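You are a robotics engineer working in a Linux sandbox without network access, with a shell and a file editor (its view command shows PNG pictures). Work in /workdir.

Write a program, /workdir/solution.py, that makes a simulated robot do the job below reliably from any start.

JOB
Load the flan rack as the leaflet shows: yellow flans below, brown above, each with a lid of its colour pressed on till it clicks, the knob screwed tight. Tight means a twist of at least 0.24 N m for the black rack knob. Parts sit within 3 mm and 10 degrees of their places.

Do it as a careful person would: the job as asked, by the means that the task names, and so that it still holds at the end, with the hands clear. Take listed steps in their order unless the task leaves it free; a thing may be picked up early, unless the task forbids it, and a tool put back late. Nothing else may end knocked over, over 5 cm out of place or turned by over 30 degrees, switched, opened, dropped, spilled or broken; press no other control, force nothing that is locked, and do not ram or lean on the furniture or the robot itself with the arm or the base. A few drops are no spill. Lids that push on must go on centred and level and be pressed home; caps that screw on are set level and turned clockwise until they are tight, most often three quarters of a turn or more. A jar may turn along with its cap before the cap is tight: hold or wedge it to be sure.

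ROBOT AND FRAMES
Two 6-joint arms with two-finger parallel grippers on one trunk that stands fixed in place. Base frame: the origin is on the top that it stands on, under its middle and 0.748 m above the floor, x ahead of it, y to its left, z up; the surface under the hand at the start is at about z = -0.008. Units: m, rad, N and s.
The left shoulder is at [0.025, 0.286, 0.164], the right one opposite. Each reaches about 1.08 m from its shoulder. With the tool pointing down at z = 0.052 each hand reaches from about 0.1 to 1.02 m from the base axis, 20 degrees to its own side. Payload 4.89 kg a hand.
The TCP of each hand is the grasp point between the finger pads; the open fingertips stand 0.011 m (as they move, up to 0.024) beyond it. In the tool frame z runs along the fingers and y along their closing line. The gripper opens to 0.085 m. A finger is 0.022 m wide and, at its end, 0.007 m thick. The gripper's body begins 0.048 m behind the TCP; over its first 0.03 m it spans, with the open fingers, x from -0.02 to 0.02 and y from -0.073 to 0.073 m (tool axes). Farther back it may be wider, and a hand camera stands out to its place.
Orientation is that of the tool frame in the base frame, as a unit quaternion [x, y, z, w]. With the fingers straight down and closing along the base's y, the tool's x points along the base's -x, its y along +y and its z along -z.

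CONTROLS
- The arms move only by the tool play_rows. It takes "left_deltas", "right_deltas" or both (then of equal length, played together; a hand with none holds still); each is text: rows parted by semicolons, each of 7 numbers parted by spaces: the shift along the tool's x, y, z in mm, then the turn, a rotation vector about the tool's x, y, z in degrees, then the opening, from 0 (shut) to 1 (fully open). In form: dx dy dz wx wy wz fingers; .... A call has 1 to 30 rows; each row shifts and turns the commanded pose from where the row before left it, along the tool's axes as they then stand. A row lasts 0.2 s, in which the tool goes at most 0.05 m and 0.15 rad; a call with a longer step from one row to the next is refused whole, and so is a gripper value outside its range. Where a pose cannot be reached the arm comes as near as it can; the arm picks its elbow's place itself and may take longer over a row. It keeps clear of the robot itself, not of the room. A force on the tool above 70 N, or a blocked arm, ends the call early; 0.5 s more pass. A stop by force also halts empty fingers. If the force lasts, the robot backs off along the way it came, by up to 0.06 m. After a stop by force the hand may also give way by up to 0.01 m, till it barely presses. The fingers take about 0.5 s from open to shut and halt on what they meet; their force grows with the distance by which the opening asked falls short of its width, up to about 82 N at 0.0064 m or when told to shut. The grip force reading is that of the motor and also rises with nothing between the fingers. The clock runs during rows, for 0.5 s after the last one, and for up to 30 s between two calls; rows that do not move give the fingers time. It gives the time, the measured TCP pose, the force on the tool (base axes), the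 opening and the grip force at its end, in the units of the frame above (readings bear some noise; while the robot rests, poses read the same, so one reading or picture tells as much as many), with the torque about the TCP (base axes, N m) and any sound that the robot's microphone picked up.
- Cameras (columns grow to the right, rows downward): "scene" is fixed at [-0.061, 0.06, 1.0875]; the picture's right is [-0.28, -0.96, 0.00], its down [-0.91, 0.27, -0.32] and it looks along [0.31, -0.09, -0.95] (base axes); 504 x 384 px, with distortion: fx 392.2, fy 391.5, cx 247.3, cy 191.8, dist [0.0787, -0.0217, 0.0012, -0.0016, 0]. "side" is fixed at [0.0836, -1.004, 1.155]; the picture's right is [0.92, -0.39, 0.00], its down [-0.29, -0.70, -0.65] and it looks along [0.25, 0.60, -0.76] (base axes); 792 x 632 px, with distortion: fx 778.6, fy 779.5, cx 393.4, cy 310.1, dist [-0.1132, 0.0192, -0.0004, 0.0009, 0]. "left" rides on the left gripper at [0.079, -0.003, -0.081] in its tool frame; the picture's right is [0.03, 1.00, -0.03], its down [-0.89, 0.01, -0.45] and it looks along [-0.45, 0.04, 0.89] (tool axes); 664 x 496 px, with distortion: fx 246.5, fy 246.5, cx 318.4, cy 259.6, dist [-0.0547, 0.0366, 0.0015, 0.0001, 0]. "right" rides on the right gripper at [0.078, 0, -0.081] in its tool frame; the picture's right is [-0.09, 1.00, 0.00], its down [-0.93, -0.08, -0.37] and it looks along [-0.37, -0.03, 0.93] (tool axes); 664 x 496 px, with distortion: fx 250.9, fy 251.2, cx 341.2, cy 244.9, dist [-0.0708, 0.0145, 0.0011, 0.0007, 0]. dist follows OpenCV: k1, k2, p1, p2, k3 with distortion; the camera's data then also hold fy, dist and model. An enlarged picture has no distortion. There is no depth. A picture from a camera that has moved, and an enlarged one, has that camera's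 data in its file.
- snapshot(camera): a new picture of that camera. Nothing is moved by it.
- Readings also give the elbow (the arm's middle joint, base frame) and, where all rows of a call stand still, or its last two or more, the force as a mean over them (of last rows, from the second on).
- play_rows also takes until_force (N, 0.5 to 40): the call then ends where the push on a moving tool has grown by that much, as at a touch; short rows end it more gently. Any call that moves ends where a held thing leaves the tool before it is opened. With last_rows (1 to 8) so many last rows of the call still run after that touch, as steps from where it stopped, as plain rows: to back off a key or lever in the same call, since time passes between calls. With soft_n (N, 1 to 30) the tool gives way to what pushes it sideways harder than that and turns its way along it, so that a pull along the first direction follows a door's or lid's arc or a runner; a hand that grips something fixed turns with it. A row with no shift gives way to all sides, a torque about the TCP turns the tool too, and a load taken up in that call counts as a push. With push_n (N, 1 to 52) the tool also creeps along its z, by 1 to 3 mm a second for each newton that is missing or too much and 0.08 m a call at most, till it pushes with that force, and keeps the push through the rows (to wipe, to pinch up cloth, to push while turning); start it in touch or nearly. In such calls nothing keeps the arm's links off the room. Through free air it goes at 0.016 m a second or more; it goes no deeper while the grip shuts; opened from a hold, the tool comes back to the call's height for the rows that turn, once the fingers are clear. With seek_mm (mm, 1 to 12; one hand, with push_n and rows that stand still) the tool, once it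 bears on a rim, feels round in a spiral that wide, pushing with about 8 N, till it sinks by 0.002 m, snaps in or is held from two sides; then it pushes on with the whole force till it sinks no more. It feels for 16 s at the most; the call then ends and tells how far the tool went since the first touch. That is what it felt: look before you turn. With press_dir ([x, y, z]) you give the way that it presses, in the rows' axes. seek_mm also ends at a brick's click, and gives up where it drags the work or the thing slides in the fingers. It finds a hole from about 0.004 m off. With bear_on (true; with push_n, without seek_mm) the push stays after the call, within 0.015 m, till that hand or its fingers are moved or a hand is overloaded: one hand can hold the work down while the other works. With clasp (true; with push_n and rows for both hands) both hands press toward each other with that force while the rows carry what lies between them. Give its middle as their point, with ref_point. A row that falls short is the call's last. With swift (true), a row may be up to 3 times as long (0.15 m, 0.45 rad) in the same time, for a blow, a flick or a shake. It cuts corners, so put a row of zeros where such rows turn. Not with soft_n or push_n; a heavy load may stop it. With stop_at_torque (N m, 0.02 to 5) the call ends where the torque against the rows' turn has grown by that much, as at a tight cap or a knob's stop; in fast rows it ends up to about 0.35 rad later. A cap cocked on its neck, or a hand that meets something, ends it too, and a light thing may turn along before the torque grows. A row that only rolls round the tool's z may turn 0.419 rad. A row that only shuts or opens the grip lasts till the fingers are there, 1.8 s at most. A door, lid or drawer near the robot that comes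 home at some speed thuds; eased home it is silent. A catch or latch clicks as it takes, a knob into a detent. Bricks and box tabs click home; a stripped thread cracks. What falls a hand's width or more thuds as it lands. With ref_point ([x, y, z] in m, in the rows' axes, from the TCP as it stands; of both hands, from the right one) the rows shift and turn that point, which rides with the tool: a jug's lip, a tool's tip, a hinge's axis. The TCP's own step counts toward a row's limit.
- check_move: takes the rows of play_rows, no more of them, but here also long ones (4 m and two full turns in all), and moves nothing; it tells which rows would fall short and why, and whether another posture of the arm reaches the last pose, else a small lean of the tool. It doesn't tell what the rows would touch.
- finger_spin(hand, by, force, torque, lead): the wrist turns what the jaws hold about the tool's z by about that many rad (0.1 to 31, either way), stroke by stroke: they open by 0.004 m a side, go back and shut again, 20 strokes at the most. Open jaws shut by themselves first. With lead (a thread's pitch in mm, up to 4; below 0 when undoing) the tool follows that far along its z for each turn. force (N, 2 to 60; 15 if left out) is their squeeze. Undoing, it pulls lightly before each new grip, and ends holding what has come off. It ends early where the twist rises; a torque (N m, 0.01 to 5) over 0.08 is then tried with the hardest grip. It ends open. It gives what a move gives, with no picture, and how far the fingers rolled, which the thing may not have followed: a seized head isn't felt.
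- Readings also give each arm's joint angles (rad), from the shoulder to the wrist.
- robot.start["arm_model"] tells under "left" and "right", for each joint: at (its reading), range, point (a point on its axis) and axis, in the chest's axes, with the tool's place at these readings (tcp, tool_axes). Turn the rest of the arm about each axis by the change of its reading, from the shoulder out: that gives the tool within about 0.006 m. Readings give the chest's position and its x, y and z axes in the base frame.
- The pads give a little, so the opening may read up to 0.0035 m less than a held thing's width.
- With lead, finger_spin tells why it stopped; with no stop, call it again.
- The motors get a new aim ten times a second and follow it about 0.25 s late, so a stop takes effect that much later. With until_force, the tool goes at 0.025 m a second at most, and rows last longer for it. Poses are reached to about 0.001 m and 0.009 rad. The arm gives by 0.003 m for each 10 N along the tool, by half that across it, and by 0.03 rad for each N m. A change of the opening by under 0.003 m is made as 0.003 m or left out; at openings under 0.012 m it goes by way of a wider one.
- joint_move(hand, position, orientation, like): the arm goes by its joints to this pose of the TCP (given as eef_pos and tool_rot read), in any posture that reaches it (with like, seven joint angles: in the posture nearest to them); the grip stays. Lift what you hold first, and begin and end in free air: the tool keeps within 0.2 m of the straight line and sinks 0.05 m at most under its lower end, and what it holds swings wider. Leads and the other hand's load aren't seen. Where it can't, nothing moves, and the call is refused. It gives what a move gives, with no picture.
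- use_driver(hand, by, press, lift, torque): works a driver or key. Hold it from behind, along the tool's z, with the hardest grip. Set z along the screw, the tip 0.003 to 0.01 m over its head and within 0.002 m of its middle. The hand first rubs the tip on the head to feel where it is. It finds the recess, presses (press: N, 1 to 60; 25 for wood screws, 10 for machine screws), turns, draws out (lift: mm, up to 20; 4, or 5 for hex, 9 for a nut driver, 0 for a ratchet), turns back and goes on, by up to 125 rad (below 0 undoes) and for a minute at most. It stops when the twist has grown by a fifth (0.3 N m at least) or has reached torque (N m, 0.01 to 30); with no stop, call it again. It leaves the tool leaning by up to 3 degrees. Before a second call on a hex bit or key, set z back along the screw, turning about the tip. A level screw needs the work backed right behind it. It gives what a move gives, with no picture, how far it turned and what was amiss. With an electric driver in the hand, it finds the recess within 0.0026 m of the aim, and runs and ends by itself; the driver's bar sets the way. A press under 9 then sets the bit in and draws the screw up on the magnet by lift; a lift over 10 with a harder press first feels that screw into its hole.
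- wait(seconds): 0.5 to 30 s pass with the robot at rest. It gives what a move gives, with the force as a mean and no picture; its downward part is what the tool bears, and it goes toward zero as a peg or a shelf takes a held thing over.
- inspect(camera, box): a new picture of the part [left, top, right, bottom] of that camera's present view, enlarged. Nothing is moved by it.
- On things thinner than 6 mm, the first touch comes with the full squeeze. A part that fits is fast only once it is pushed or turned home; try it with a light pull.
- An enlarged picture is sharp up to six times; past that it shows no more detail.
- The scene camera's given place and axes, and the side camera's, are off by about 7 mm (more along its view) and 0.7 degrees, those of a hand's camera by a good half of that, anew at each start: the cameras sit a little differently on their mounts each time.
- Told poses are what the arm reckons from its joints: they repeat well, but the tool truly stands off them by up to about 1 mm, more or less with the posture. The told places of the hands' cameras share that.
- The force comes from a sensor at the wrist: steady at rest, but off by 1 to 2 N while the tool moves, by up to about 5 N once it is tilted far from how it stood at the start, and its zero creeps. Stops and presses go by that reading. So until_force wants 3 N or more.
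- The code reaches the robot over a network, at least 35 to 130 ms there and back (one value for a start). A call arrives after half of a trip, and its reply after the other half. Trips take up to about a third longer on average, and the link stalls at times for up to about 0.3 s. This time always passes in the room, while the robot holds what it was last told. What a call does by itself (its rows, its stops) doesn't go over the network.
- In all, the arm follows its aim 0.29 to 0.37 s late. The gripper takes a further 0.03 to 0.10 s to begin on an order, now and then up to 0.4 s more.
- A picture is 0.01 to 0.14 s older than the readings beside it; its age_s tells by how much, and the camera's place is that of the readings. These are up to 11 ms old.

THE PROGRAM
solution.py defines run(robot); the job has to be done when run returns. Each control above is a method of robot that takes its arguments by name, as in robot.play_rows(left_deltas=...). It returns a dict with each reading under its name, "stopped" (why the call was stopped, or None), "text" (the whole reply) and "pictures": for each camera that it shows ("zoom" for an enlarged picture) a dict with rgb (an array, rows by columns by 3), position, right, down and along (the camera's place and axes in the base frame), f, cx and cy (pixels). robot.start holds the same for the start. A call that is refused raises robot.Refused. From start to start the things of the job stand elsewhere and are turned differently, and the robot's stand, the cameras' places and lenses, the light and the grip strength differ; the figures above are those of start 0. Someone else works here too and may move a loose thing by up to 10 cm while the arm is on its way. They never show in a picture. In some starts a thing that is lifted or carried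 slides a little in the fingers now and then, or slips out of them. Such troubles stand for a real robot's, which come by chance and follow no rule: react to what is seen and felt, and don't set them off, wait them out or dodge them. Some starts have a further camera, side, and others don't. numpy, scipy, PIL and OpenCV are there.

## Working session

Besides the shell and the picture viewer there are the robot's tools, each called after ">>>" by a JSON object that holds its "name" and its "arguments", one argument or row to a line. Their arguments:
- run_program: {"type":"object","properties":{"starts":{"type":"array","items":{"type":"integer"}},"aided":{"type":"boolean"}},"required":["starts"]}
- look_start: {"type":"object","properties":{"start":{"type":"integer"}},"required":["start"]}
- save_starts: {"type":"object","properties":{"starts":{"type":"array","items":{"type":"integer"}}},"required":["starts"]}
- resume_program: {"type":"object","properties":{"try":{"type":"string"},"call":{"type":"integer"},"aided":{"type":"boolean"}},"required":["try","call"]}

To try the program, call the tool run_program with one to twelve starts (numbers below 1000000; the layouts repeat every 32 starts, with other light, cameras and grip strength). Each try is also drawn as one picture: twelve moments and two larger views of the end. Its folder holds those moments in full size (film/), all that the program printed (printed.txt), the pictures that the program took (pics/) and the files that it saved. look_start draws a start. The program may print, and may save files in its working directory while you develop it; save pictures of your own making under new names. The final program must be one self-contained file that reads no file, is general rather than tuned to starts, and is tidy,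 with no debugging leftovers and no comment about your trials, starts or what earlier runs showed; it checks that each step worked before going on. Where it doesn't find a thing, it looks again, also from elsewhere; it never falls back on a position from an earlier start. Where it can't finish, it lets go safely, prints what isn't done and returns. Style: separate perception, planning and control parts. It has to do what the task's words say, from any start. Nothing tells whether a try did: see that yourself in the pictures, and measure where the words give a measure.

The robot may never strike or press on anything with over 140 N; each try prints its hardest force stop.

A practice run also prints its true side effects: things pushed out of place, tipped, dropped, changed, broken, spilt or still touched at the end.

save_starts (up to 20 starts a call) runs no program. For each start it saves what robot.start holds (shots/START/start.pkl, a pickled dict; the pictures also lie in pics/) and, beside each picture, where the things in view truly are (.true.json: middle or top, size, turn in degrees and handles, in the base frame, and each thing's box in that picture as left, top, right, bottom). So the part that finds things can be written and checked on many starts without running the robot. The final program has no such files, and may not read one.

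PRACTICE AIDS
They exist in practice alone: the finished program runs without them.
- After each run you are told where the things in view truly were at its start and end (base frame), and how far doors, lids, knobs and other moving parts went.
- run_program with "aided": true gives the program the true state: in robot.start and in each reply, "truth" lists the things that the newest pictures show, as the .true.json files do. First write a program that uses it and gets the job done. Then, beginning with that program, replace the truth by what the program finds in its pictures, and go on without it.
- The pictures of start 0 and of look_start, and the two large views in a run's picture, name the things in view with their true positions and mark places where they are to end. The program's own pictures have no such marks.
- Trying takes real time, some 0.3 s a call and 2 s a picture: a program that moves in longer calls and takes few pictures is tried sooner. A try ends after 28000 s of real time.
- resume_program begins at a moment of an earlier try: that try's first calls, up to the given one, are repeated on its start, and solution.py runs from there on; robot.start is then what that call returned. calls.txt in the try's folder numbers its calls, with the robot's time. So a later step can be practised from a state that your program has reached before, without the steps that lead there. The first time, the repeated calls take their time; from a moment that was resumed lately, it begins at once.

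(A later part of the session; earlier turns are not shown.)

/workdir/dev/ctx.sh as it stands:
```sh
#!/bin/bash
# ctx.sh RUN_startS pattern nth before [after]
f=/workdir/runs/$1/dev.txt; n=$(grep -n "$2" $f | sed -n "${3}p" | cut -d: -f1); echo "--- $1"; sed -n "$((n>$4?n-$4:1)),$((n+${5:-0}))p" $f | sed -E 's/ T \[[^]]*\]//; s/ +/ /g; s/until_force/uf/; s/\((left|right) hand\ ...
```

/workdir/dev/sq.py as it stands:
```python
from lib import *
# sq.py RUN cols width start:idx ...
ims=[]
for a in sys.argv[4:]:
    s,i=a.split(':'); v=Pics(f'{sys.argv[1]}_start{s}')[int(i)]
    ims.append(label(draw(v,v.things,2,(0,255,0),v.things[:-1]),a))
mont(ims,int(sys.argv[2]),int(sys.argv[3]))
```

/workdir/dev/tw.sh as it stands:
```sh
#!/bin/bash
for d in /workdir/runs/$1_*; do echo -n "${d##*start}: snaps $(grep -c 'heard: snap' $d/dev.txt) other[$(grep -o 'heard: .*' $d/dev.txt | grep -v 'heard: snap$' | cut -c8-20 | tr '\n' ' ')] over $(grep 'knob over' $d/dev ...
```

>>> {"name": "run_program", "arguments": {
  "starts": [16,18,20,22,23,25,26,27,28,30,31,7]
}}

```text
start 16: the program ran to its end; ended at 1332 s after 737 calls; force stops 0; side effects: none; picture: runs/028_start16/film.png
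truly, at the start (base frame, m): rack foot middle [0.302, -0.063, 0.07], turned -69.0 degrees; three-cup tier middle [0.572, 0.266, 0.024], turned 127.0 degrees; three-cup tier middle [0.568, -0.37, 0.024], turned 106.0 degrees; egg flan middle [0.382, 0.312, 0.027], turned -74.0 degrees; egg flan middle [0.278, 0.172, 0.024], turned 40.0 degrees; egg flan middle [0.357, 0.205, 0.024], turned 38.0 degrees; coffee flan middle [0.303, 0.27, 0.024], turned 3.0 degrees; coffee flan middle [0.38, 0.107, 0.024], turned -155.0 degrees; coffee flan middle [0.278, 0.109, 0.024], turned -178.0 degrees; spoked lid guard middle [0.438, -0.017, 0.005], turned -105.0 degrees; yellow flan lid middle [0.244, -0.192, 0.009], turned 137.0 degrees; yellow flan lid middle [0.361, -0.318, 0.009], turned -34.0 degrees; yellow flan lid middle [0.285, -0.28, 0.009], turned -14.0 degrees; brown flan lid middle [0.36, -0.392, 0.009], turned -70.0 degrees; brown flan lid middle [0.368, -0.207, 0.009], turned -178.0 degrees; brown flan lid middle [0.268, -0.387, 0.009], turned -59.0 degrees
truly, at the end (base frame, m): rack foot middle [0.302, -0.063, 0.07], turned -69.0 degrees; three-cup tier middle [0.294, -0.056, 0.035], turned 52.0 degrees; three-cup tier middle [0.294, -0.056, 0.088], turned 51.0 degrees; egg flan middle [0.344, -0.047, 0.033], turned -63.0 degrees; egg flan middle [0.268, -0.036, 0.033], turned -69.0 degrees; egg flan middle [0.297, -0.106, 0.033], turned -82.0 degrees; coffee flan middle [0.295, -0.106, 0.086], turned 61.0 degrees; coffee flan middle [0.268, -0.036, 0.086], turned -164.0 degrees; coffee flan middle [0.343, -0.048, 0.086], turned -178.0 degrees; spoked lid guard middle [0.303, -0.063, 0.124], turned -119.0 degrees; yellow flan lid middle [0.297, -0.106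, 0.051], turned 117.0 degrees; yellow flan lid middle [0.268, -0.036, 0.051], turned 46.0 degrees; yellow flan lid middle [0.344, -0.047, 0.051], turned -5.0 degrees; brown flan lid middle [0.295, -0.106, 0.105], turned -74.0 degrees; brown flan lid middle [0.268, -0.036, 0.105], turned -109.0 degrees; brown flan lid middle [0.343, -0.048, 0.105], turned -60.0 degrees
#132 Setback: the yellow lid slipped out of the fingers
#262 Setback: the tier slipped out of the fingers
#473 Setback: the guard does not sit in its seat
#535 Setback: the guard slipped out of the fingers
#603 Setback: the guard does not sit in its seat
#669 Setback: the guard does not sit in its seat
#735 Setback: the guard does not sit in its seat
#737 Not done: guard not on the rack; knob not on the rack

start 18: the program ran to its end; ended at 1021 s after 498 calls; force stops 0; side effects: none; picture: runs/028_start18/film.png
truly, at the start (base frame, m): rack foot middle [0.269, 0.035, 0.066], turned -105.0 degrees; three-cup tier middle [0.576, 0.275, 0.021], turned -113.0 degrees; three-cup tier middle [0.413, -0.313, 0.021], turned 77.0 degrees; egg flan middle [0.283, 0.313, 0.021], turned -102.0 degrees; egg flan middle [0.271, 0.187, 0.021], turned -153.0 degrees; egg flan middle [0.355, 0.165, 0.021], turned 22.0 degrees; coffee flan middle [0.33, 0.377, 0.021], turned -138.0 degrees; coffee flan middle [0.346, 0.272, 0.021], turned 35.0 degrees; coffee flan middle [0.406, 0.349, 0.021], turned 122.0 degrees; spoked lid guard middle [0.445, 0.063, 0.003], turned -111.0 degrees; yellow flan lid middle [0.163, -0.301, 0.01], turned 139.0 degrees; yellow flan lid middle [0.279, -0.279, 0.006], turned 133.0 degrees; yellow flan lid middle [0.19, -0.191, 0.006], turned -17.0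 degrees; brown flan lid middle [0.288, -0.197, 0.006], turned 150.0 degrees; brown flan lid middle [0.295, -0.111, 0.006], turned 8.0 degrees; brown flan lid middle [0.197, -0.109, 0.006], turned 32.0 degrees
truly, at the end (base frame, m): rack foot middle [0.274, 0.037, 0.066], turned -113.0 degrees; three-cup tier middle [0.284, 0.033, 0.032], turned -112.0 degrees; three-cup tier middle [0.265, 0.032, 0.084], turned 125.0 degrees; egg flan middle [0.314, 0.021, 0.03], turned -120.0 degrees; egg flan middle [0.269, 0.079, 0.03], turned 49.0 degrees; egg flan middle [0.241, 0.011, 0.03], turned -127.0 degrees; coffee flan middle [0.27, 0.08, 0.082], turned 151.0 degrees; coffee flan middle [0.312, 0.019, 0.082], turned 24.0 degrees; coffee flan middle [0.239, 0.013, 0.082], turned 121.0 degrees; spoked lid guard middle [0.274, 0.037, 0.118], turned -143.0 degrees; yellow flan lid middle [0.314, 0.021, 0.048], turned 130.0 degrees; yellow flan lid middle [0.269, 0.079, 0.048], turned -144.0 degrees; yellow flan lid middle [0.241, 0.011, 0.048], turned 55.0 degrees; brown flan lid middle [0.239, 0.013, 0.1], turned 158.0 degrees; brown flan lid middle [0.27, 0.08, 0.1], turned 68.0 degrees; brown flan lid middle [0.312, 0.019, 0.1], turned 20.0 degrees
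#139 Setback: the fingers have no room round the yellow lid
#498 The rack is loaded and the knob is tight.

start 20: the program ran to its end; ended at 1003 s after 422 calls; force stops 0; side effects: none; picture: runs/028_start20/film.png
truly, at the start (base frame, m): rack foot middle [0.239, 0.049, 0.074], turned -98.0 degrees; three-cup tier middle [0.491, 0.34, 0.026], turned -15.0 degrees; three-cup tier middle [0.486, -0.336, 0.026], turned 89.0 degrees; egg flan middle [0.194, 0.217, 0.026], turned -116.0 degrees; egg flan middle [0.334, 0.368, 0.026], turned -102.0 degrees; egg flan middle [0.316, 0.279, 0.026], turned -12.0 degrees; coffee flan middle [0.236, 0.406, 0.026], turned -69.0 degrees; coffee flan middle [0.297, 0.16, 0.026], turned -138.0 degrees; coffee flan middle [0.213, 0.311, 0.026], turned -119.0 degrees; spoked lid guard middle [0.381, 0.037, 0.007], turned -119.0 degrees; yellow flan lid middle [0.098, -0.28, 0.004], turned -177.0 degrees; yellow flan lid middle [0.222, -0.291, 0.011], turned -154.0 degrees; yellow flan lid middle [0.162, -0.094, 0.011], turned -18.0 degrees; brown flan lid middle [0.289, -0.261, 0.011], turned -90.0 degrees; brown flan lid middle [0.281, -0.172, 0.011], turned -132.0 degrees; brown flan lid middle [0.277, -0.076, 0.011], turned 83.0 degrees
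truly, at the end (base frame, m): rack foot middle [0.239, 0.048, 0.074], turned -98.0 degrees; three-cup tier middle [0.235, 0.058, 0.038], turned 23.0 degrees; three-cup tier middle [0.232, 0.039, 0.093], turned 142.0 degrees; egg flan middle [0.222, 0.089, 0.035], turned 4.0 degrees; egg flan middle [0.285, 0.042, 0.035], turned -32.0 degrees; egg flan middle [0.213, 0.012, 0.035], turned -21.0 degrees; coffee flan middle [0.284, 0.043, 0.091], turned -72.0 degrees; coffee flan middle [0.211, 0.012, 0.091], turned -160.0 degrees; coffee flan middle [0.222, 0.09, 0.091], turned -152.0 degrees; spoked lid guard middle [0.239, 0.048, 0.13], turned -98.0 degrees; yellow flan lid middle [0.222, 0.089, 0.055], turned -157.0 degrees; yellow flan lid middle [0.285, 0.042, 0.055], turned 157.0 degrees; yellow flan lid middle [0.213, 0.012, 0.055], turned -78.0 degrees; brown flan lid middle [0.222, 0.09, 0.11], turned -130.0 degrees; brown flan lid middle [0.284, 0.043, 0.11], turned -134.0 degrees; brown flan lid middle [0.211, 0.012, 0.11], turned 73.0 degrees
#422 The rack is loaded and the knob is tight.

start 22: the program ran to its end; ended at 869 s after 383 calls; force stops 0; side effects: none; picture: runs/028_start22/film.png
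truly, at the start (base frame, m): rack foot middle [0.245, -0.091, 0.068], turned -93.0 degrees; three-cup tier middle [0.489, 0.21, 0.021], turned -159.0 degrees; three-cup tier middle [0.5, -0.436, 0.021], turned -31.0 degrees; egg flan middle [0.328, 0.176, 0.021], turned -61.0 degrees; egg flan middle [0.223, 0.165, 0.021], turned 167.0 degrees; egg flan middle [0.318, 0.05, 0.021], turned 20.0 degrees; coffee flan middle [0.231, 0.272, 0.021], turned -147.0 degrees; coffee flan middle [0.328, 0.27, 0.021], turned 92.0 degrees; coffee flan middle [0.223, 0.06, 0.021], turned -163.0 degrees; spoked lid guard middle [0.416, -0.03, 0.004], turned -107.0 degrees; yellow flan lid middle [0.313, -0.403, 0.007], turned -14.0 degrees; yellow flan lid middle [0.195, -0.352, 0.007], turned -31.0 degrees; yellow flan lid middle [0.196, -0.248, 0.007], turned 163.0 degrees; brown flan lid middle [0.214, -0.429, 0.007], turned 164.0 degrees; brown flan lid middle [0.299, -0.339, 0.007], turned 9.0 degrees; brown flan lid middle [0.305, -0.267, 0.007], turned 78.0 degrees
truly, at the end (base frame, m): rack foot middle [0.244, -0.092, 0.068], turned -93.0 degrees; three-cup tier middle [0.239, -0.101, 0.033], turned 146.0 degrees; three-cup tier middle [0.24, -0.083, 0.086], turned 27.0 degrees; egg flan middle [0.226, -0.054, 0.03], turned 149.0 degrees; egg flan middle [0.221, -0.128, 0.03], turned 58.0 degrees; egg flan middle [0.288, -0.095, 0.03], turned 1.0 degrees; coffee flan middle [0.288, -0.095, 0.083], turned -146.0 degrees; coffee flan middle [0.225, -0.053, 0.083], turned 52.0 degrees; coffee flan middle [0.221, -0.128, 0.083], turned -146.0 degrees; spoked lid guard middle [0.244, -0.093, 0.121], turned -94.0 degrees; yellow flan lid middle [0.221, -0.128, 0.049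], turned -84.0 degrees; yellow flan lid middle [0.288, -0.095, 0.049], turned -31.0 degrees; yellow flan lid middle [0.226, -0.054, 0.049], turned -117.0 degrees; brown flan lid middle [0.288, -0.095, 0.102], turned 164.0 degrees; brown flan lid middle [0.221, -0.128, 0.102], turned 8.0 degrees; brown flan lid middle [0.225, -0.053, 0.102], turned 9.0 degrees
#383 The rack is loaded and the knob is tight.

start 23: the program ran to its end; ended at 1016 s after 468 calls; force stops 0; side effects: none; picture: runs/028_start23/film.png
truly, at the start (base frame, m): rack foot middle [0.246, -0.049, 0.075], turned -91.0 degrees; three-cup tier middle [0.497, 0.263, 0.026], turned 29.0 degrees; three-cup tier middle [0.502, -0.394, 0.026], turned -54.0 degrees; egg flan middle [0.269, 0.179, 0.026], turned 78.0 degrees; egg flan middle [0.178, 0.107, 0.026], turned 5.0 degrees; egg flan middle [0.161, 0.276, 0.026], turned 93.0 degrees; coffee flan middle [0.299, 0.26, 0.026], turned 5.0 degrees; coffee flan middle [0.292, 0.11, 0.026], turned -146.0 degrees; coffee flan middle [0.187, 0.205, 0.026], turned 2.0 degrees; spoked lid guard middle [0.39, -0.01, 0.007], turned -101.0 degrees; yellow flan lid middle [0.26, -0.426, 0.01], turned -107.0 degrees; yellow flan lid middle [0.213, -0.332, 0.01], turned -123.0 degrees; yellow flan lid middle [0.194, -0.256, 0.01], turned -128.0 degrees; brown flan lid middle [0.348, -0.387, 0.01], turned 60.0 degrees; brown flan lid middle [0.302, -0.312, 0.01], turned 3.0 degrees; brown flan lid middle [0.294, -0.193, 0.014], turned 3.0 degrees
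truly, at the end (base frame, m): rack foot middle [0.245, -0.049, 0.075], turned -92.0 degrees; three-cup tier middle [0.24, -0.039, 0.038], turned 28.0 degrees; three-cup tier middle [0.257, -0.05, 0.094], turned -92.0 degrees; egg flan middle [0.222, -0.088, 0.035], turned -2.0 degrees; egg flan middle [0.224, -0.009, 0.035], turned 146.0 degrees; egg flan middle [0.291, -0.05, 0.035], turned 93.0 degrees; coffee flan middle [0.221, -0.089, 0.091], turned 25.0 degrees; coffee flan middle [0.224, -0.009, 0.091], turned 174.0 degrees; coffee flan middle [0.291, -0.052, 0.091], turned 1.0 degrees; spoked lid guard middle [0.245, -0.049, 0.131], turned -92.0 degrees; yellow flan lid middle [0.222, -0.088, 0.055], turned -138.0 degrees; yellow flan lid middle [0.291, -0.05, 0.055], turned -123.0 degrees; yellow flan lid middle [0.224, -0.009, 0.055], turned -48.0 degrees; brown flan lid middle [0.224, -0.009, 0.111], turned -9.0 degrees; brown flan lid middle [0.291, -0.052, 0.111], turned 2.0 degrees; brown flan lid middle [0.221, -0.089, 0.111], turned 22.0 degrees
#348 Setback: the guard slipped out of the fingers
#468 The rack is loaded and the knob is tight.

start 25: the program ran to its end; ended at 863 s after 372 calls; force stops 0; side effects: none; picture: runs/028_start25/film.png
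truly, at the start (base frame, m): rack foot middle [0.288, -0.026, 0.067], turned -76.0 degrees; three-cup tier middle [0.447, 0.307, 0.02], turned 36.0 degrees; three-cup tier middle [0.585, -0.301, 0.02], turned -143.0 degrees; egg flan middle [0.287, 0.301, 0.02], turned -78.0 degrees; egg flan middle [0.175, 0.316, 0.02], turned 0.0 degrees; egg flan middle [0.312, 0.1, 0.02], turned 22.0 degrees; coffee flan middle [0.324, 0.214, 0.02], turned 57.0 degrees; coffee flan middle [0.231, 0.226, 0.02], turned -121.0 degrees; coffee flan middle [0.204, 0.132, 0.02], turned 168.0 degrees; spoked lid guard middle [0.439, 0.03, 0.002], turned -92.0 degrees; yellow flan lid middle [0.416, -0.349, 0.005], turned -126.0 degrees; yellow flan lid middle [0.397, -0.183, 0.005], turned -119.0 degrees; yellow flan lid middle [0.294, -0.286, 0.005], turned 142.0 degrees; brown flan lid middle [0.296, -0.206, 0.005], turned 79.0 degrees; brown flan lid middle [0.331, -0.363, 0.005], turned -64.0 degrees; brown flan lid middle [0.38, -0.28, 0.005], turned 49.0 degrees
truly, at the end (base frame, m): rack foot middle [0.288, -0.026, 0.067], turned -76.0 degrees; three-cup tier middle [0.281, -0.018, 0.032], turned 40.0 degrees; three-cup tier middle [0.298, -0.024, 0.086], turned -77.0 degrees; egg flan middle [0.259, 0.007, 0.029], turned 33.0 degrees; egg flan middle [0.272, -0.068, 0.029], turned -1.0 degrees; egg flan middle [0.331, -0.018, 0.029], turned 13.0 degrees; coffee flan middle [0.275, -0.069, 0.083], turned -12.0 degrees; coffee flan middle [0.258, 0.006, 0.083], turned -137.0 degrees; coffee flan middle [0.331, -0.017, 0.083], turned 168.0 degrees; spoked lid guard middle [0.288, -0.026, 0.121], turned -80.0 degrees; yellow flan lid middle [0.259, 0.007, 0.048], turned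 6.0 degrees; yellow flan lid middle [0.272, -0.068, 0.048], turned 111.0 degrees; yellow flan lid middle [0.331, -0.018, 0.048], turned 143.0 degrees; brown flan lid middle [0.258, 0.006, 0.102], turned 52.0 degrees; brown flan lid middle [0.331, -0.017, 0.102], turned -64.0 degrees; brown flan lid middle [0.275, -0.069, 0.102], turned 129.0 degrees
#372 The rack is loaded and the knob is tight.

start 26: the program ran to its end; ended at 1274 s after 607 calls; force stops 0; side effects: none; picture: runs/028_start26/film.png
truly, at the start (base frame, m): rack foot middle [0.313, 0.053, 0.067], turned -99.0 degrees; three-cup tier middle [0.547, 0.35, 0.022], turned -40.0 degrees; three-cup tier middle [0.557, -0.333, 0.022], turned 3.0 degrees; egg flan middle [0.348, 0.182, 0.022], turned -91.0 degrees; egg flan middle [0.269, 0.266, 0.022], turned 29.0 degrees; egg flan middle [0.247, 0.385, 0.022], turned 127.0 degrees; coffee flan middle [0.369, 0.335, 0.022], turned 33.0 degrees; coffee flan middle [0.366, 0.27, 0.022], turned -81.0 degrees; coffee flan middle [0.271, 0.196, 0.022], turned 132.0 degrees; spoked lid guard middle [0.45, 0.113, 0.004], turned -93.0 degrees; yellow flan lid middle [0.175, -0.322, 0.001], turned 88.0 degrees; yellow flan lid middle [0.365, -0.119, 0.007], turned 124.0 degrees; yellow flan lid middle [0.359, -0.321, 0.007], turned -135.0 degrees; brown flan lid middle [0.249, -0.156, 0.007], turned 25.0 degrees; brown flan lid middle [0.258, -0.237, 0.007], turned -133.0 degrees; brown flan lid middle [0.34, -0.243, 0.007], turned -27.0 degrees
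truly, at the end (base frame, m): rack foot middle [0.313, 0.054, 0.067], turned -120.0 degrees; three-cup tier middle [0.322, 0.049, 0.085], turned -120.0 degrees; three-cup tier middle [0.313, 0.065, 0.033], turned 2.0 degrees; egg flan middle [0.277, 0.031, 0.031], turned 149.0 degrees; egg flan middle [0.312, 0.097, 0.031], turned -151.0 degrees; egg flan middle [0.351, 0.034, 0.031], turned 107.0 degrees; coffee flan middle [0.313, 0.097, 0.082], turned 12.0 degrees; coffee flan middle [0.276, 0.033, 0.082], turned -163.0 degrees; coffee flan middle [0.35, 0.033, 0.082], turned 110.0 degrees; spoked lid guard middle [0.313, 0.054, 0.119], turned -120.0 degrees; yellow flan lid middle [0.351, 0.034, 0.049], turned 47.0 degrees; yellow flan lid middle [0.277, 0.031, 0.049], turned 103.0 degrees; yellow flan lid middle [0.312, 0.097, 0.049], turned -126.0 degrees; brown flan lid middle [0.276, 0.033, 0.101], turned 33.0 degrees; brown flan lid middle [0.35, 0.033, 0.101], turned -155.0 degrees; brown flan lid middle [0.313, 0.097, 0.1], turned 12.0 degrees
#480 Setback: the knob does not get tight
#607 The rack is loaded and the knob is tight.

start 27: the program ran to its end; ended at 1142 s after 551 calls; force stops 0; side effects: none; picture: runs/028_start27/film.png
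truly, at the start (base frame, m): rack foot middle [0.288, 0.018, 0.064], turned -72.0 degrees; three-cup tier middle [0.526, 0.264, 0.017], turned -15.0 degrees; three-cup tier middle [0.553, -0.34, 0.017], turned 152.0 degrees; egg flan middle [0.222, 0.243, 0.016], turned 60.0 degrees; egg flan middle [0.251, 0.339, 0.016], turned -30.0 degrees; egg flan middle [0.36, 0.245, 0.016], turned -127.0 degrees; coffee flan middle [0.324, 0.321, 0.016], turned -22.0 degrees; coffee flan middle [0.333, 0.154, 0.017], turned -16.0 degrees; coffee flan middle [0.239, 0.171, 0.016], turned -16.0 degrees; spoked lid guard middle [0.428, 0.045, -0.001], turned -101.0 degrees; yellow flan lid middle [0.155, -0.264, -0.004], turned -176.0 degrees; yellow flan lid middle [0.341, -0.2, 0.002], turned 87.0 degrees; yellow flan lid middle [0.33, -0.376, 0.002], turned -5.0 degrees; brown flan lid middle [0.261, -0.189, 0.002], turned -20.0 degrees; brown flan lid middle [0.252, -0.278, 0.002], turned 91.0 degrees; brown flan lid middle [0.35, -0.272, 0.002], turned 99.0 degrees
truly, at the end (base frame, m): rack foot middle [0.287, 0.018, 0.064], turned -72.0 degrees; three-cup tier middle [0.299, 0.021, 0.029], turned -74.0 degrees; three-cup tier middle [0.285, 0.008, 0.083], turned 168.0 degrees; egg flan middle [0.278, -0.025, 0.026], turned -21.0 degrees; egg flan middle [0.33, 0.031, 0.026], turned -10.0 degrees; egg flan middle [0.256, 0.049, 0.026], turned 133.0 degrees; coffee flan middle [0.278, -0.025, 0.08], turned 40.0 degrees; coffee flan middle [0.33, 0.032, 0.08], turned -15.0 degrees; coffee flan middle [0.255, 0.048, 0.08], turned -25.0 degrees; spoked lid guard middle [0.288, 0.018, 0.118], turned -72.0 degrees; yellow flan lid middle [0.33, 0.031, 0.045], turned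 -177.0 degrees; yellow flan lid middle [0.256, 0.049, 0.045], turned 157.0 degrees; yellow flan lid middle [0.278, -0.025, 0.045], turned -175.0 degrees; brown flan lid middle [0.278, -0.025, 0.099], turned 70.0 degrees; brown flan lid middle [0.33, 0.032, 0.099], turned 95.0 degrees; brown flan lid middle [0.255, 0.048, 0.099], turned 79.0 degrees
#187 Setback: the fingers have no room round the yellow lid
#252 Setback: the fingers have no room round the yellow lid
#551 The rack is loaded and the knob is tight.

start 28: the program ran to its end; ended at 944 s after 433 calls; force stops 0; side effects: none; picture: runs/028_start28/film.png
truly, at the start (base frame, m): rack foot middle [0.319, -0.036, 0.062], turned -71.0 degrees; three-cup tier middle [0.523, 0.293, 0.016], turned 100.0 degrees; three-cup tier middle [0.602, -0.358, 0.016], turned -52.0 degrees; egg flan middle [0.305, 0.304, 0.016], turned 155.0 degrees; egg flan middle [0.257, 0.177, 0.016], turned -109.0 degrees; egg flan middle [0.364, 0.233, 0.016], turned 56.0 degrees; coffee flan middle [0.234, 0.271, 0.016], turned -92.0 degrees; coffee flan middle [0.377, 0.125, 0.016], turned 173.0 degrees; coffee flan middle [0.292, 0.105, 0.016], turned 130.0 degrees; spoked lid guard middle [0.473, 0.008, -0.001], turned -98.0 degrees; yellow flan lid middle [0.281, -0.215, 0.002], turned 169.0 degrees; yellow flan lid middle [0.425, -0.244, 0.002], turned 128.0 degrees; yellow flan lid middle [0.457, -0.343, 0.002], turned -116.0 degrees; brown flan lid middle [0.323, -0.362, 0.002], turned -67.0 degrees; brown flan lid middle [0.243, -0.383, -0.004], turned -122.0 degrees; brown flan lid middle [0.391, -0.175, 0.002], turned 6.0 degrees
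truly, at the end (base frame, m): rack foot middle [0.32, -0.034, 0.062], turned -73.0 degrees; three-cup tier middle [0.312, -0.027, 0.08], turned 47.0 degrees; three-cup tier middle [0.331, -0.031, 0.028], turned -72.0 degrees; egg flan middle [0.289, -0.005, 0.025], turned 33.0 degrees; egg flan middle [0.361, -0.022, 0.025], turned -99.0 degrees; egg flan middle [0.311, -0.077, 0.025], turned -36.0 degrees; coffee flan middle [0.289, -0.004, 0.078], turned -92.0 degrees; coffee flan middle [0.31, -0.076, 0.078], turned -139.0 degrees; coffee flan middle [0.361, -0.021, 0.078], turned 129.0 degrees; spoked lid guard middle [0.32, -0.034, 0.115], turned -84.0 degrees; yellow flan lid middle [0.361, -0.022, 0.044], turned 167.0 degrees; yellow flan lid middle [0.289, -0.005, 0.044], turned -115.0 degrees; yellow flan lid middle [0.311, -0.077, 0.044], turned 152.0 degrees; brown flan lid middle [0.289, -0.004, 0.096], turned -78.0 degrees; brown flan lid middle [0.361, -0.021, 0.096], turned -124.0 degrees; brown flan lid middle [0.31, -0.076, 0.096], turned -56.0 degrees
#433 The rack is loaded and the knob is tight.

start 30: the program ran to its end; ended at 913 s after 425 calls; force stops 0; side effects: none; picture: runs/028_start30/film.png
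truly, at the start (base frame, m): rack foot middle [0.29, 0.0, 0.064], turned -83.0 degrees; three-cup tier middle [0.529, 0.328, 0.019], turned -81.0 degrees; three-cup tier middle [0.527, -0.332, 0.019], turned 32.0 degrees; egg flan middle [0.262, 0.38, 0.019], turned -9.0 degrees; egg flan middle [0.375, 0.275, 0.019], turned -53.0 degrees; egg flan middle [0.346, 0.361, 0.019], turned 51.0 degrees; coffee flan middle [0.333, 0.174, 0.019], turned -134.0 degrees; coffee flan middle [0.235, 0.3, 0.019], turned -59.0 degrees; coffee flan middle [0.227, 0.214, 0.019], turned -12.0 degrees; spoked lid guard middle [0.447, 0.123, 0.001], turned -110.0 degrees; yellow flan lid middle [0.284, -0.322, 0.005], turned 48.0 degrees; yellow flan lid middle [0.363, -0.225, 0.005], turned -50.0 degrees; yellow flan lid middle [0.259, -0.244, 0.005], turned -132.0 degrees; brown flan lid middle [0.266, -0.157, 0.005], turned 27.0 degrees; brown flan lid middle [0.342, -0.155, 0.005], turned 158.0 degrees; brown flan lid middle [0.398, -0.314, 0.005], turned -142.0 degrees
truly, at the end (base frame, m): rack foot middle [0.29, 0.002, 0.064], turned -85.0 degrees; three-cup tier middle [0.302, 0.003, 0.03], turned -85.0 degrees; three-cup tier middle [0.285, 0.011, 0.082], turned 34.0 degrees; egg flan middle [0.273, -0.036, 0.028], turned -27.0 degrees; egg flan middle [0.333, 0.006, 0.028], turned 14.0 degrees; egg flan middle [0.267, 0.037, 0.028], turned 170.0 degrees; coffee flan middle [0.272, -0.036, 0.08], turned -81.0 degrees; coffee flan middle [0.333, 0.006, 0.08], turned -61.0 degrees; coffee flan middle [0.267, 0.038, 0.08], turned -24.0 degrees; spoked lid guard middle [0.291, 0.002, 0.116], turned -88.0 degrees; yellow flan lid middle [0.267, 0.037, 0.046], turned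 157.0 degrees; yellow flan lid middle [0.273, -0.036, 0.046], turned -52.0 degrees; yellow flan lid middle [0.333, 0.006, 0.046], turned -134.0 degrees; brown flan lid middle [0.333, 0.006, 0.098], turned 24.0 degrees; brown flan lid middle [0.267, 0.038, 0.098], turned 126.0 degrees; brown flan lid middle [0.272, -0.036, 0.098], turned -95.0 degrees
#425 The rack is loaded and the knob is tight.

start 31: the program ran to its end; ended at 996 s after 460 calls; force stops 0; side effects: none; picture: runs/028_start31/film.png
truly, at the start (base frame, m): rack foot middle [0.23, 0.025, 0.07], turned -5.0 degrees; three-cup tier middle [0.548, 0.317, 0.021], turned -83.0 degrees; three-cup tier middle [0.564, -0.305, 0.021], turned -81.0 degrees; egg flan middle [0.362, 0.33, 0.02], turned 121.0 degrees; egg flan middle [0.234, 0.278, 0.02], turned 164.0 degrees; egg flan middle [0.239, 0.17, 0.02], turned 119.0 degrees; coffee flan middle [0.363, 0.251, 0.02], turned -121.0 degrees; coffee flan middle [0.328, 0.172, 0.02], turned 34.0 degrees; coffee flan middle [0.248, 0.343, 0.02], turned 173.0 degrees; spoked lid guard middle [0.424, 0.083, 0.002], turned -94.0 degrees; yellow flan lid middle [0.215, -0.233, 0.004], turned -161.0 degrees; yellow flan lid middle [0.315, -0.161, 0.004], turned 82.0 degrees; yellow flan lid middle [0.208, -0.164, 0.004], turned 68.0 degrees; brown flan lid middle [0.342, -0.322, 0.004], turned 149.0 degrees; brown flan lid middle [0.248, -0.344, 0.007], turned 89.0 degrees; brown flan lid middle [0.332, -0.247, 0.004], turned 129.0 degrees
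truly, at the end (base frame, m): rack foot middle [0.23, 0.026, 0.07], turned -5.0 degrees; three-cup tier middle [0.24, 0.019, 0.033], turned -126.0 degrees; three-cup tier middle [0.24, 0.02, 0.088], turned -126.0 degrees; egg flan middle [0.189, 0.008, 0.03], turned 21.0 degrees; egg flan middle [0.235, 0.072, 0.03], turned -177.0 degrees; egg flan middle [0.268, -0.001, 0.03], turned 58.0 degrees; coffee flan middle [0.189, 0.008, 0.086], turned -121.0 degrees; coffee flan middle [0.235, 0.072, 0.086], turned -26.0 degrees; coffee flan middle [0.268, 0.0, 0.086], turned 174.0 degrees; spoked lid guard middle [0.23, 0.027, 0.125], turned -66.0 degrees; yellow flan lid middle [0.189, 0.008, 0.05], turned -14.0 degrees; yellow flan lid middle [0.268, -0.001, 0.05], turned 71.0 degrees; yellow flan lid middle [0.235, 0.072, 0.05], turned 147.0 degrees; brown flan lid middle [0.268, 0.0, 0.105], turned 148.0 degrees; brown flan lid middle [0.235, 0.073, 0.105], turned 92.0 degrees; brown flan lid middle [0.189, 0.008, 0.105], turned 149.0 degrees
#175 Setback: the yellow lid is not where it was
#460 The rack is loaded and the knob is tight.

start 7: the program ran to its end; ended at 984 s after 418 calls; force stops 0; side effects: none; picture: runs/028_start7/film.png
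truly, at the start (base frame, m): rack foot middle [0.303, -0.022, 0.068], turned -71.0 degrees; three-cup tier middle [0.525, 0.348, 0.02], turned -54.0 degrees; three-cup tier middle [0.626, -0.274, 0.02], turned 142.0 degrees; egg flan middle [0.322, 0.348, 0.02], turned 87.0 degrees; egg flan middle [0.221, 0.3, 0.02], turned 55.0 degrees; egg flan middle [0.221, 0.117, 0.02], turned -27.0 degrees; coffee flan middle [0.218, 0.201, 0.02], turned 73.0 degrees; coffee flan middle [0.291, 0.247, 0.02], turned 20.0 degrees; coffee flan middle [0.333, 0.161, 0.02], turned 84.0 degrees; spoked lid guard middle [0.457, 0.037, 0.002], turned -76.0 degrees; yellow flan lid middle [0.428, -0.172, 0.005], turned -133.0 degrees; yellow flan lid middle [0.439, -0.384, 0.005], turned 147.0 degrees; yellow flan lid middle [0.397, -0.251, 0.005], turned 175.0 degrees; brown flan lid middle [0.339, -0.394, 0.005], turned 134.0 degrees; brown flan lid middle [0.236, -0.247, -0.001], turned 20.0 degrees; brown flan lid middle [0.333, -0.204, 0.005], turned -141.0 degrees
truly, at the end (base frame, m): rack foot middle [0.312, -0.011, 0.068], turned -86.0 degrees; three-cup tier middle [0.323, -0.011, 0.032], turned -87.0 degrees; three-cup tier middle [0.308, -0.021, 0.087], turned 154.0 degrees; egg flan middle [0.291, -0.051, 0.03], turned -16.0 degrees; egg flan middle [0.357, -0.009, 0.03], turned 40.0 degrees; egg flan middle [0.288, 0.027, 0.03], turned 68.0 degrees; coffee flan middle [0.287, 0.026, 0.084], turned 52.0 degrees; coffee flan middle [0.357, -0.007, 0.084], turned 7.0 degrees; coffee flan middle [0.293, -0.051, 0.084], turned 136.0 degrees; spoked lid guard middle [0.312, -0.01, 0.123], turned -85.0 degrees; yellow flan lid middle [0.288, 0.027, 0.049], turned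 -148.0 degrees; yellow flan lid middle [0.291, -0.051, 0.049], turned -18.0 degrees; yellow flan lid middle [0.357, -0.009, 0.049], turned 159.0 degrees; brown flan lid middle [0.293, -0.051, 0.103], turned 101.0 degrees; brown flan lid middle [0.357, -0.007, 0.103], turned 6.0 degrees; brown flan lid middle [0.287, 0.026, 0.103], turned -173.0 degrees
#418 The rack is loaded and the knob is tight.
```

```bash
cd /workdir/dev && ./tw.sh 028 | cut -c1-420; W=150 ./ctx.sh 028_start16 "PRINT Setback" 3 14; grep "locate guard\|   guard\|POST" ../runs/028_start16/dev.txt | cut -c1-130 | tail -24
```

```text
16: snaps 6 other[thud ] over  minrack 0.35 T 
18: snaps 6 other[] over 0.3 minrack 0.50 T -0.04 0.12 0.12 0. 0.07 0.17 0.19 0.27 0.27 0.26 0.17 0.06 -0.19 0.18 0.23 0.2 0.21 0.14 0.34 0.34 0.37 0.38 0.41 0.44 0.46 0.49 
20: snaps 6 other[] over -0.1 minrack 0.41 T -0.06 0.06 0.09 0.17 0.25 0.29 0.42 0.48 0.55 
22: snaps 6 other[] over -0.5 minrack 0.44 T 0.02 0.11 0.16 0.21 0.29 0.39 0.48 0.61 
23: snaps 6 other[] over -0.2 minrack 0.41 T -0.06 0.04 0.1 0.18 0.19 0.23 0.36 0.45 0.45 0.39 0.39 0.24 
25: snaps 6 other[] over 1.0 minrack 0.47 T 0.01 0.08 0.13 0.16 0.21 0.27 0.36 0.39 0.47 0.42 0.5 0.44 0.33 0.18 
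26: snaps 6 other[] over -0.3 minrack 0.41 T 0.01 0.12 0.15 0.23 0.28 0.23 0.06 0.16 -0.22 0.12 0.25 0.25 0.22 0.12 0.08 -0.08 0.07 0.23 0.37 0.36 0.33 0.28 -0.02 0.11 -0.04 0.25 0.45 0.32 0.26 0.11 -0.01 0.21 0.18 0.1 0.27 0.29 0.33 0.29 0.17 0.02 0.04 0.27 0.12 -0.01 0.16 0.06 0.32 0.25 0.09 0.2 0.12 0.3 0.17 -0.01 0.21 0.09 0.39 0.31 0.26 0.15 0.2 0.43 0.31 0.2 0.02 0.05 0.39 0.41 0.36 0.35 0.19 
27: snaps 6 other[] over 0.1 minrack 0.48 T 0.09 0.12 0.16 0.2 0.25 0.37 0.39 0.29 0.49 0.45 0.36 0.3 
28: snaps 6 other[] over -0.0 minrack 0.40 T -0.05 0.11 0.16 0.17 0.28 0.25 0.29 0.21 0.14 0.04 0.04 -0.01 -0.01 0.24 0.43 0.48 0.52 
30: snaps 6 other[] over 0.0 minrack 0.44 T 0.1 0.03 0.18 0.23 0.22 0.17 0.08 -0.02 0.22 0.09 0.19 0.22 0.28 0.32 0.36 -0.15 0.02 0.16 0.24 0.44 0.47 0.47 
31: snaps 6 other[] over 0.7 minrack 0.46 T 0.03 0.11 0.16 0.23 0.28 0.29 0.51 0.62 
7: snaps 6 other[] over -0.6 minrack 0.40 T 0.02 0.12 0.16 0.18 0.29 0.37 0.47 0.25 0.3 0.25 0.27 0.49 0.86 
--- 028_start16
#465 t881 left=3 (437.7 -17.7 42.4 y-24.7 t0.2) F [ 0.6 -1.3 -0.8] w24.6 g18 
#467 t885 left=15 (304.2 -63.0 247.9 y-48.2 t0.1) F [ 1. -0.7 0.5] w24.6 g18 
#468 pic 124 left f464
 held guard moved [ 0. -0.41 -0.06] turn [ 0.07 -0.14 -0.14] score 0.68
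 rack (301.2 -62.8 -2.6 y20.3 l0.0) 0.60
 place (302.0 -63.1 146.3 y-49.6 t0.2) op 43 cl 10.5 seat (301.2 -62.8 115.9 y-9.7 l0.0) held [ 0.71 -0.55 30.36]
#469 t889 left=4 uf=8 (302.7 -63.2 181.8 y-49.8 t0.3) F [-0.1 -1.1 0.7] w24.6 g18 
#470 t893 left=15 uf=6 soft_n=1.2 (302.6 -63.3 145.2 y-49.8 t0.2) F [ 0.9 -0.4 0.2] w23.0 g14 STOP<row 15 : touch ~> 
 lowered to -1.1
#471 t894 left=1 (302.5 -63.4 145.7 y-49.8 t0.2) F [ 0.8 -0.4 0.6] w42.5 g0 
#472 t895 left=4 (301.9 -62.8 195.5 y-49.8 t0.2) F [ 0.3 -1.1 -0.2] w42.5 g0 
#473 pic 125 left f597
 rack (302.2 -63.2 -2.6 y21.3 l0.0) 0.45
 locate guard (301.7 -63.1 114.8 y3.7 l0.0) moved [-0.15 -0.02 0. ] dyaw 13.5 score 0.64 sc 0.993
PRINT Setback: the guard does not sit in its seat
    locate guard (301.7 -63.1 114.8 y3.7 l0.0) moved [-0.15 -0.02  0.  ] dyaw 13.5 score 0.64 sc 0.993
  POST (301.3 -63.3 -2.6 y21.1 l0.0) 0.992 0.63
    locate guard (301.8 -62.6 115.9 y63.8 l0.0) moved [0.51 0.65 0.  ] dyaw 12.7 score 0.40 sc 0.990
        guard (301.8 -62.6 115.9 y63.8 l0.0) 0.40
    locate guard (302.3 -63.2 115.9 y63.2 l0.0) moved [ 0.51 -0.57  0.  ] dyaw -0.5 score 0.69 sc 0.991
    locate guard (302.1 -63.0 115.9 y63.5 l0.0) moved [-0.19  0.15  0.  ] dyaw 0.3 score 0.75 sc 0.987
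  POST (301.0 -63.3 -2.6 y21.0 l0.0) 0.992 0.63
    locate guard (300.8 -62.7 115.9 y58.8 l0.0) moved [-0.27  0.57  0.  ] dyaw 7.9 score 0.39 sc 0.983
        guard (300.8 -62.7 115.9 y58.8 l0.0) 0.39
    locate guard (301.7 -63.0 115.9 y58.4 l0.0) moved [ 0.94 -0.33  0.  ] dyaw -0.5 score 0.70 sc 0.991
    locate guard (301.7 -62.7 115.9 y58.7 l0.0) moved [0.03 0.28 0.  ] dyaw 0.3 score 0.75 sc 0.988
    locate guard (302.2 -64.0 115.3 y59.0 l0.0) moved [-0.07 -0.53  0.  ] dyaw 7.4 score 0.68 sc 0.995
  POST (301.1 -63.3 -2.6 y21.0 l0.0) 0.992 0.63
    locate guard (301.1 -63.6 115.9 y59.3 l0.0) moved [-0.01 -0.32  0.  ] dyaw 8.3 score 0.43 sc 0.988
        guard (301.1 -63.6 115.9 y59.3 l0.0) 0.43
    locate guard (302.1 -64.0 115.9 y59.0 l0.0) moved [ 0.98 -0.33  0.  ] dyaw -0.3 score 0.70 sc 0.992
    locate guard (301.7 -63.8 115.9 y59.3 l0.0) moved [-0.38  0.21  0.  ] dyaw 0.3 score 0.74 sc 0.988
    locate guard (302.1 -62.9 116.0 y59.8 l0.0) moved [-0.22 -0.35  0.  ] dyaw 8.1 score 0.68 sc 0.990
  POST (301.0 -63.5 -2.6 y21.1 l0.0) 0.992 0.63
    locate guard (301.3 -62.4 115.9 y60.2 l0.0) moved [0.33 1.09 0.  ] dyaw 9.0 score 0.39 sc 0.988
        guard (301.3 -62.4 115.9 y60.2 l0.0) 0.39
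    locate guard (302.2 -62.8 115.9 y59.8 l0.0) moved [ 0.88 -0.43  0.  ] dyaw -0.4 score 0.70 sc 0.991
    locate guard (302.3 -62.8 115.9 y60.1 l0.0) moved [0.07 0.04 0.  ] dyaw 0.3 score 0.75 sc 0.988
    locate guard (302.3 -62.6 116.1 y60.7 l0.0) moved [0.34 0.38 0.  ] dyaw 9.0 score 0.67 sc 0.990
```

```bash
cd /workdir/dev && for s in 28 26; do echo $s; grep -E "push_n=(25|38)" ../runs/028_start$s/dev.txt | head -18 | sed -E 's/^#([0-9]+) t[0-9]+ +[a-z]+=[0-9] push_n=/\1 /; s/ +/ /g'; done; for s in 28 26 18 30; do echo -n "$s: ";  grep '^    rack' ../runs/028_start$s/dev.txt | tail -9 | sed -E 's/.* y([-0-9.]+) .*/\1/' | tr '\n' ' '; echo; done; python sq.py 028 3 500 28:-1 18:-1 26:-1
```

```text
28
407 25 (319.6 -35.9 156.8 y55.9 t0.1) F [-4.6 -5.1 23.5] T [ 0. 0.15 -0.05] w32.9 g18 
408 25 (320.1 -35.4 155.6 y51.2 t0.1) F [-3.4 -1.7 21.7] T [-0.01 0.12 0.11] w32.6 g19 
409 25 (320.2 -35.3 154.2 y46.2 t0.3) F [-4. -1.4 21.3] T [-0.09 0.06 0.16] w32.9 g18 
410 25 (320.4 -35.1 153.2 y41.5 t0.5) F [-3.6 -2.1 23.5] T [0. 0.07 0.17] w32.9 g19 
411 25 (320.6 -35.1 152.1 y36.4 t0.5) F [-0.2 -2.7 23.5] T [-0.13 0.16 0.28] w32.9 g19 
412 25 (320.8 -35.1 150.9 y31.4 t0.5) F [ 0. -2.8 22.6] T [-0.03 0.04 0.25] w33.3 g20 
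413 25 (321.2 -35.0 148.9 y26.5 t0.3) F [ 0.5 -2. 20.6] T [-0.08 0.06 0.29] w33.3 g20 
414 25 (321.5 -35.2 147.1 y21.4 t0.6) F [ 0.8 -2.7 22.3] T [-0.06 0.13 0.21] w33.3 g21 
415 25 (321.7 -35.0 145.1 y16.3 t0.6) F [ 2.8 -4. 21.6] T [-0.06 0.1 0.14] w33.3 g19 
416 25 (321.6 -35.5 142.7 y11.0 t0.7) F [ 3.4 -3.5 20.6] T [-0.05 0.13 0.04] w32.9 g18 
423 38 (320.2 -34.2 150.1 y56.1 t0.4) F [-3. 0.4 23.9] T [-0.11 0.01 0.04] w33.3 g19 
424 38 (320.6 -34.0 141.9 y51.1 t0.4) F [-1.2 2. 23.8] T [-0.09 0.11 -0.01] w33.3 g19 
425 38 (320.4 -34.0 133.8 y46.0 t0.6) F [ 0.6 0. 22.6] T [-0.08 0.07 -0.01] w35.5 g22 
426 38 (320.7 -34.3 130.4 y41.5 t0.7) F [-1.3 -2.3 36.5] T [-0.07 0.28 0.24] w36.3 g30 
427 38 (320.8 -34.4 130.3 y36.8 t0.5) F [-1.2 -3. 37. ] T [0.01 0.24 0.43] w36.3 g30 
428 38 (321.1 -33.9 130.3 y31.8 t0.5) F [-1.5 -3. 37.1] T [-0.03 0.23 0.48] w36.3 g29 
429 38 (321.1 -33.5 130.3 y27.0 t0.5) F [-1.4 -2.9 39. ] T [-0.06 0.26 0.52] w36.3 g30 
26
392 25 (312.2 54.8 161.9 y-55.0 t0.3) F [-5. 4.2 23.9] T [0.13 0.05 0.01] w33.3 g27 
393 25 (312.3 54.9 161.7 y-60.0 t0.2) F [-6.1 4.6 26.4] T [0.13 0.02 0.12] w33.3 g27 
394 25 (312.4 54.8 161.4 y-64.7 t0.5) F [-5.3 4.3 26.6] T [0.15 0.11 0.15] w33.3 g27 
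395 25 (312.1 54.5 160.8 y-69.7 t0.1) F [-4.9 4.1 24.7] T [0.03 0.12 0.23] w33.3 g27 
396 25 (312.3 54.1 160.0 y-74.6 t0.1) F [-3.9 -0.2 22.1] T [0.05 0.11 0.28] w33.3 g27 
397 25 (312.5 54.3 158.5 y-79.4 t0.2) F [-3.8 -0.8 21.8] T [0.04 0.03 0.23] w32.8 g26 
398 25 (312.3 53.9 156.6 y-85.2 t0.4) F [-3.8 0. 22.4] T [0.01 0.05 0.06] w32.5 g23 
399 25 (312.3 53.7 155.0 y-89.8 t0.2) F [-4.1 0.3 22.8] T [0.05 0.05 0.16] w32.0 g22 
406 38 (312.4 54.4 159.9 y-55.7 t0.4) F [-6.4 1.3 33.8] T [ 0.12 0.07 -0.22] w32.5 g33 
407 38 (313.0 53.7 156.3 y-59.9 t0.3) F [-3. 1.7 31.3] T [0.11 0.03 0.12] w32.0 g32 
408 38 (313.0 53.5 153.2 y-64.5 t0.1) F [-2.9 1.4 32.5] T [0.1 0.07 0.25] w32.5 g32 
409 38 (313.2 53.2 150.3 y-69.6 t0.4) F [-3. -1.8 32.6] T [0.11 0.02 0.25] w32.5 g33 
410 38 (312.8 53.5 146.7 y-74.6 t0.4) F [-2.5 -1.4 32.2] T [0.09 0.11 0.22] w32.8 g34 
411 38 (312.8 53.4 143.2 y-79.8 t0.4) F [-7.3 -0.9 32.2] T [ 0.04 -0.06 0.12] w32.8 g34 
412 38 (312.9 53.1 139.3 y-85.1 t0.4) F [-6. -1.8 30.3] T [ 0.11 -0.04 0.08] w33.5 g36 
425 25 (312.3 55.0 162.4 y-55.4 t0.3) F [-5.7 4.7 25.8] T [ 0.1 0.08 -0.08] w33.3 g26 
426 25 (312.7 54.5 160.9 y-60.1 t0.1) F [-3.9 -0.8 20.8] T [0. 0.09 0.07] w32.5 g24 
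427 25 (312.7 54.2 159.3 y-64.8 t0.3) F [-3.7 -0.8 21.3] T [-0.01 0.1 0.23] w32.0 g22 
28: 18.2 18.4 18.9 19.3 19.3 19.2 19.2 19.1 19.1 
26: -9.6 -9.7 -9.7 -11.5 -16.1 -16.3 -20.0 -23.9 -30.3 
18: 106.3 105.8 105.4 104.8 105.3 105.3 105.1 104.6 103.6 
30: 127.5 126.7 126.8 125.8 126.6 126.7 126.3 126.7 126.6 
```

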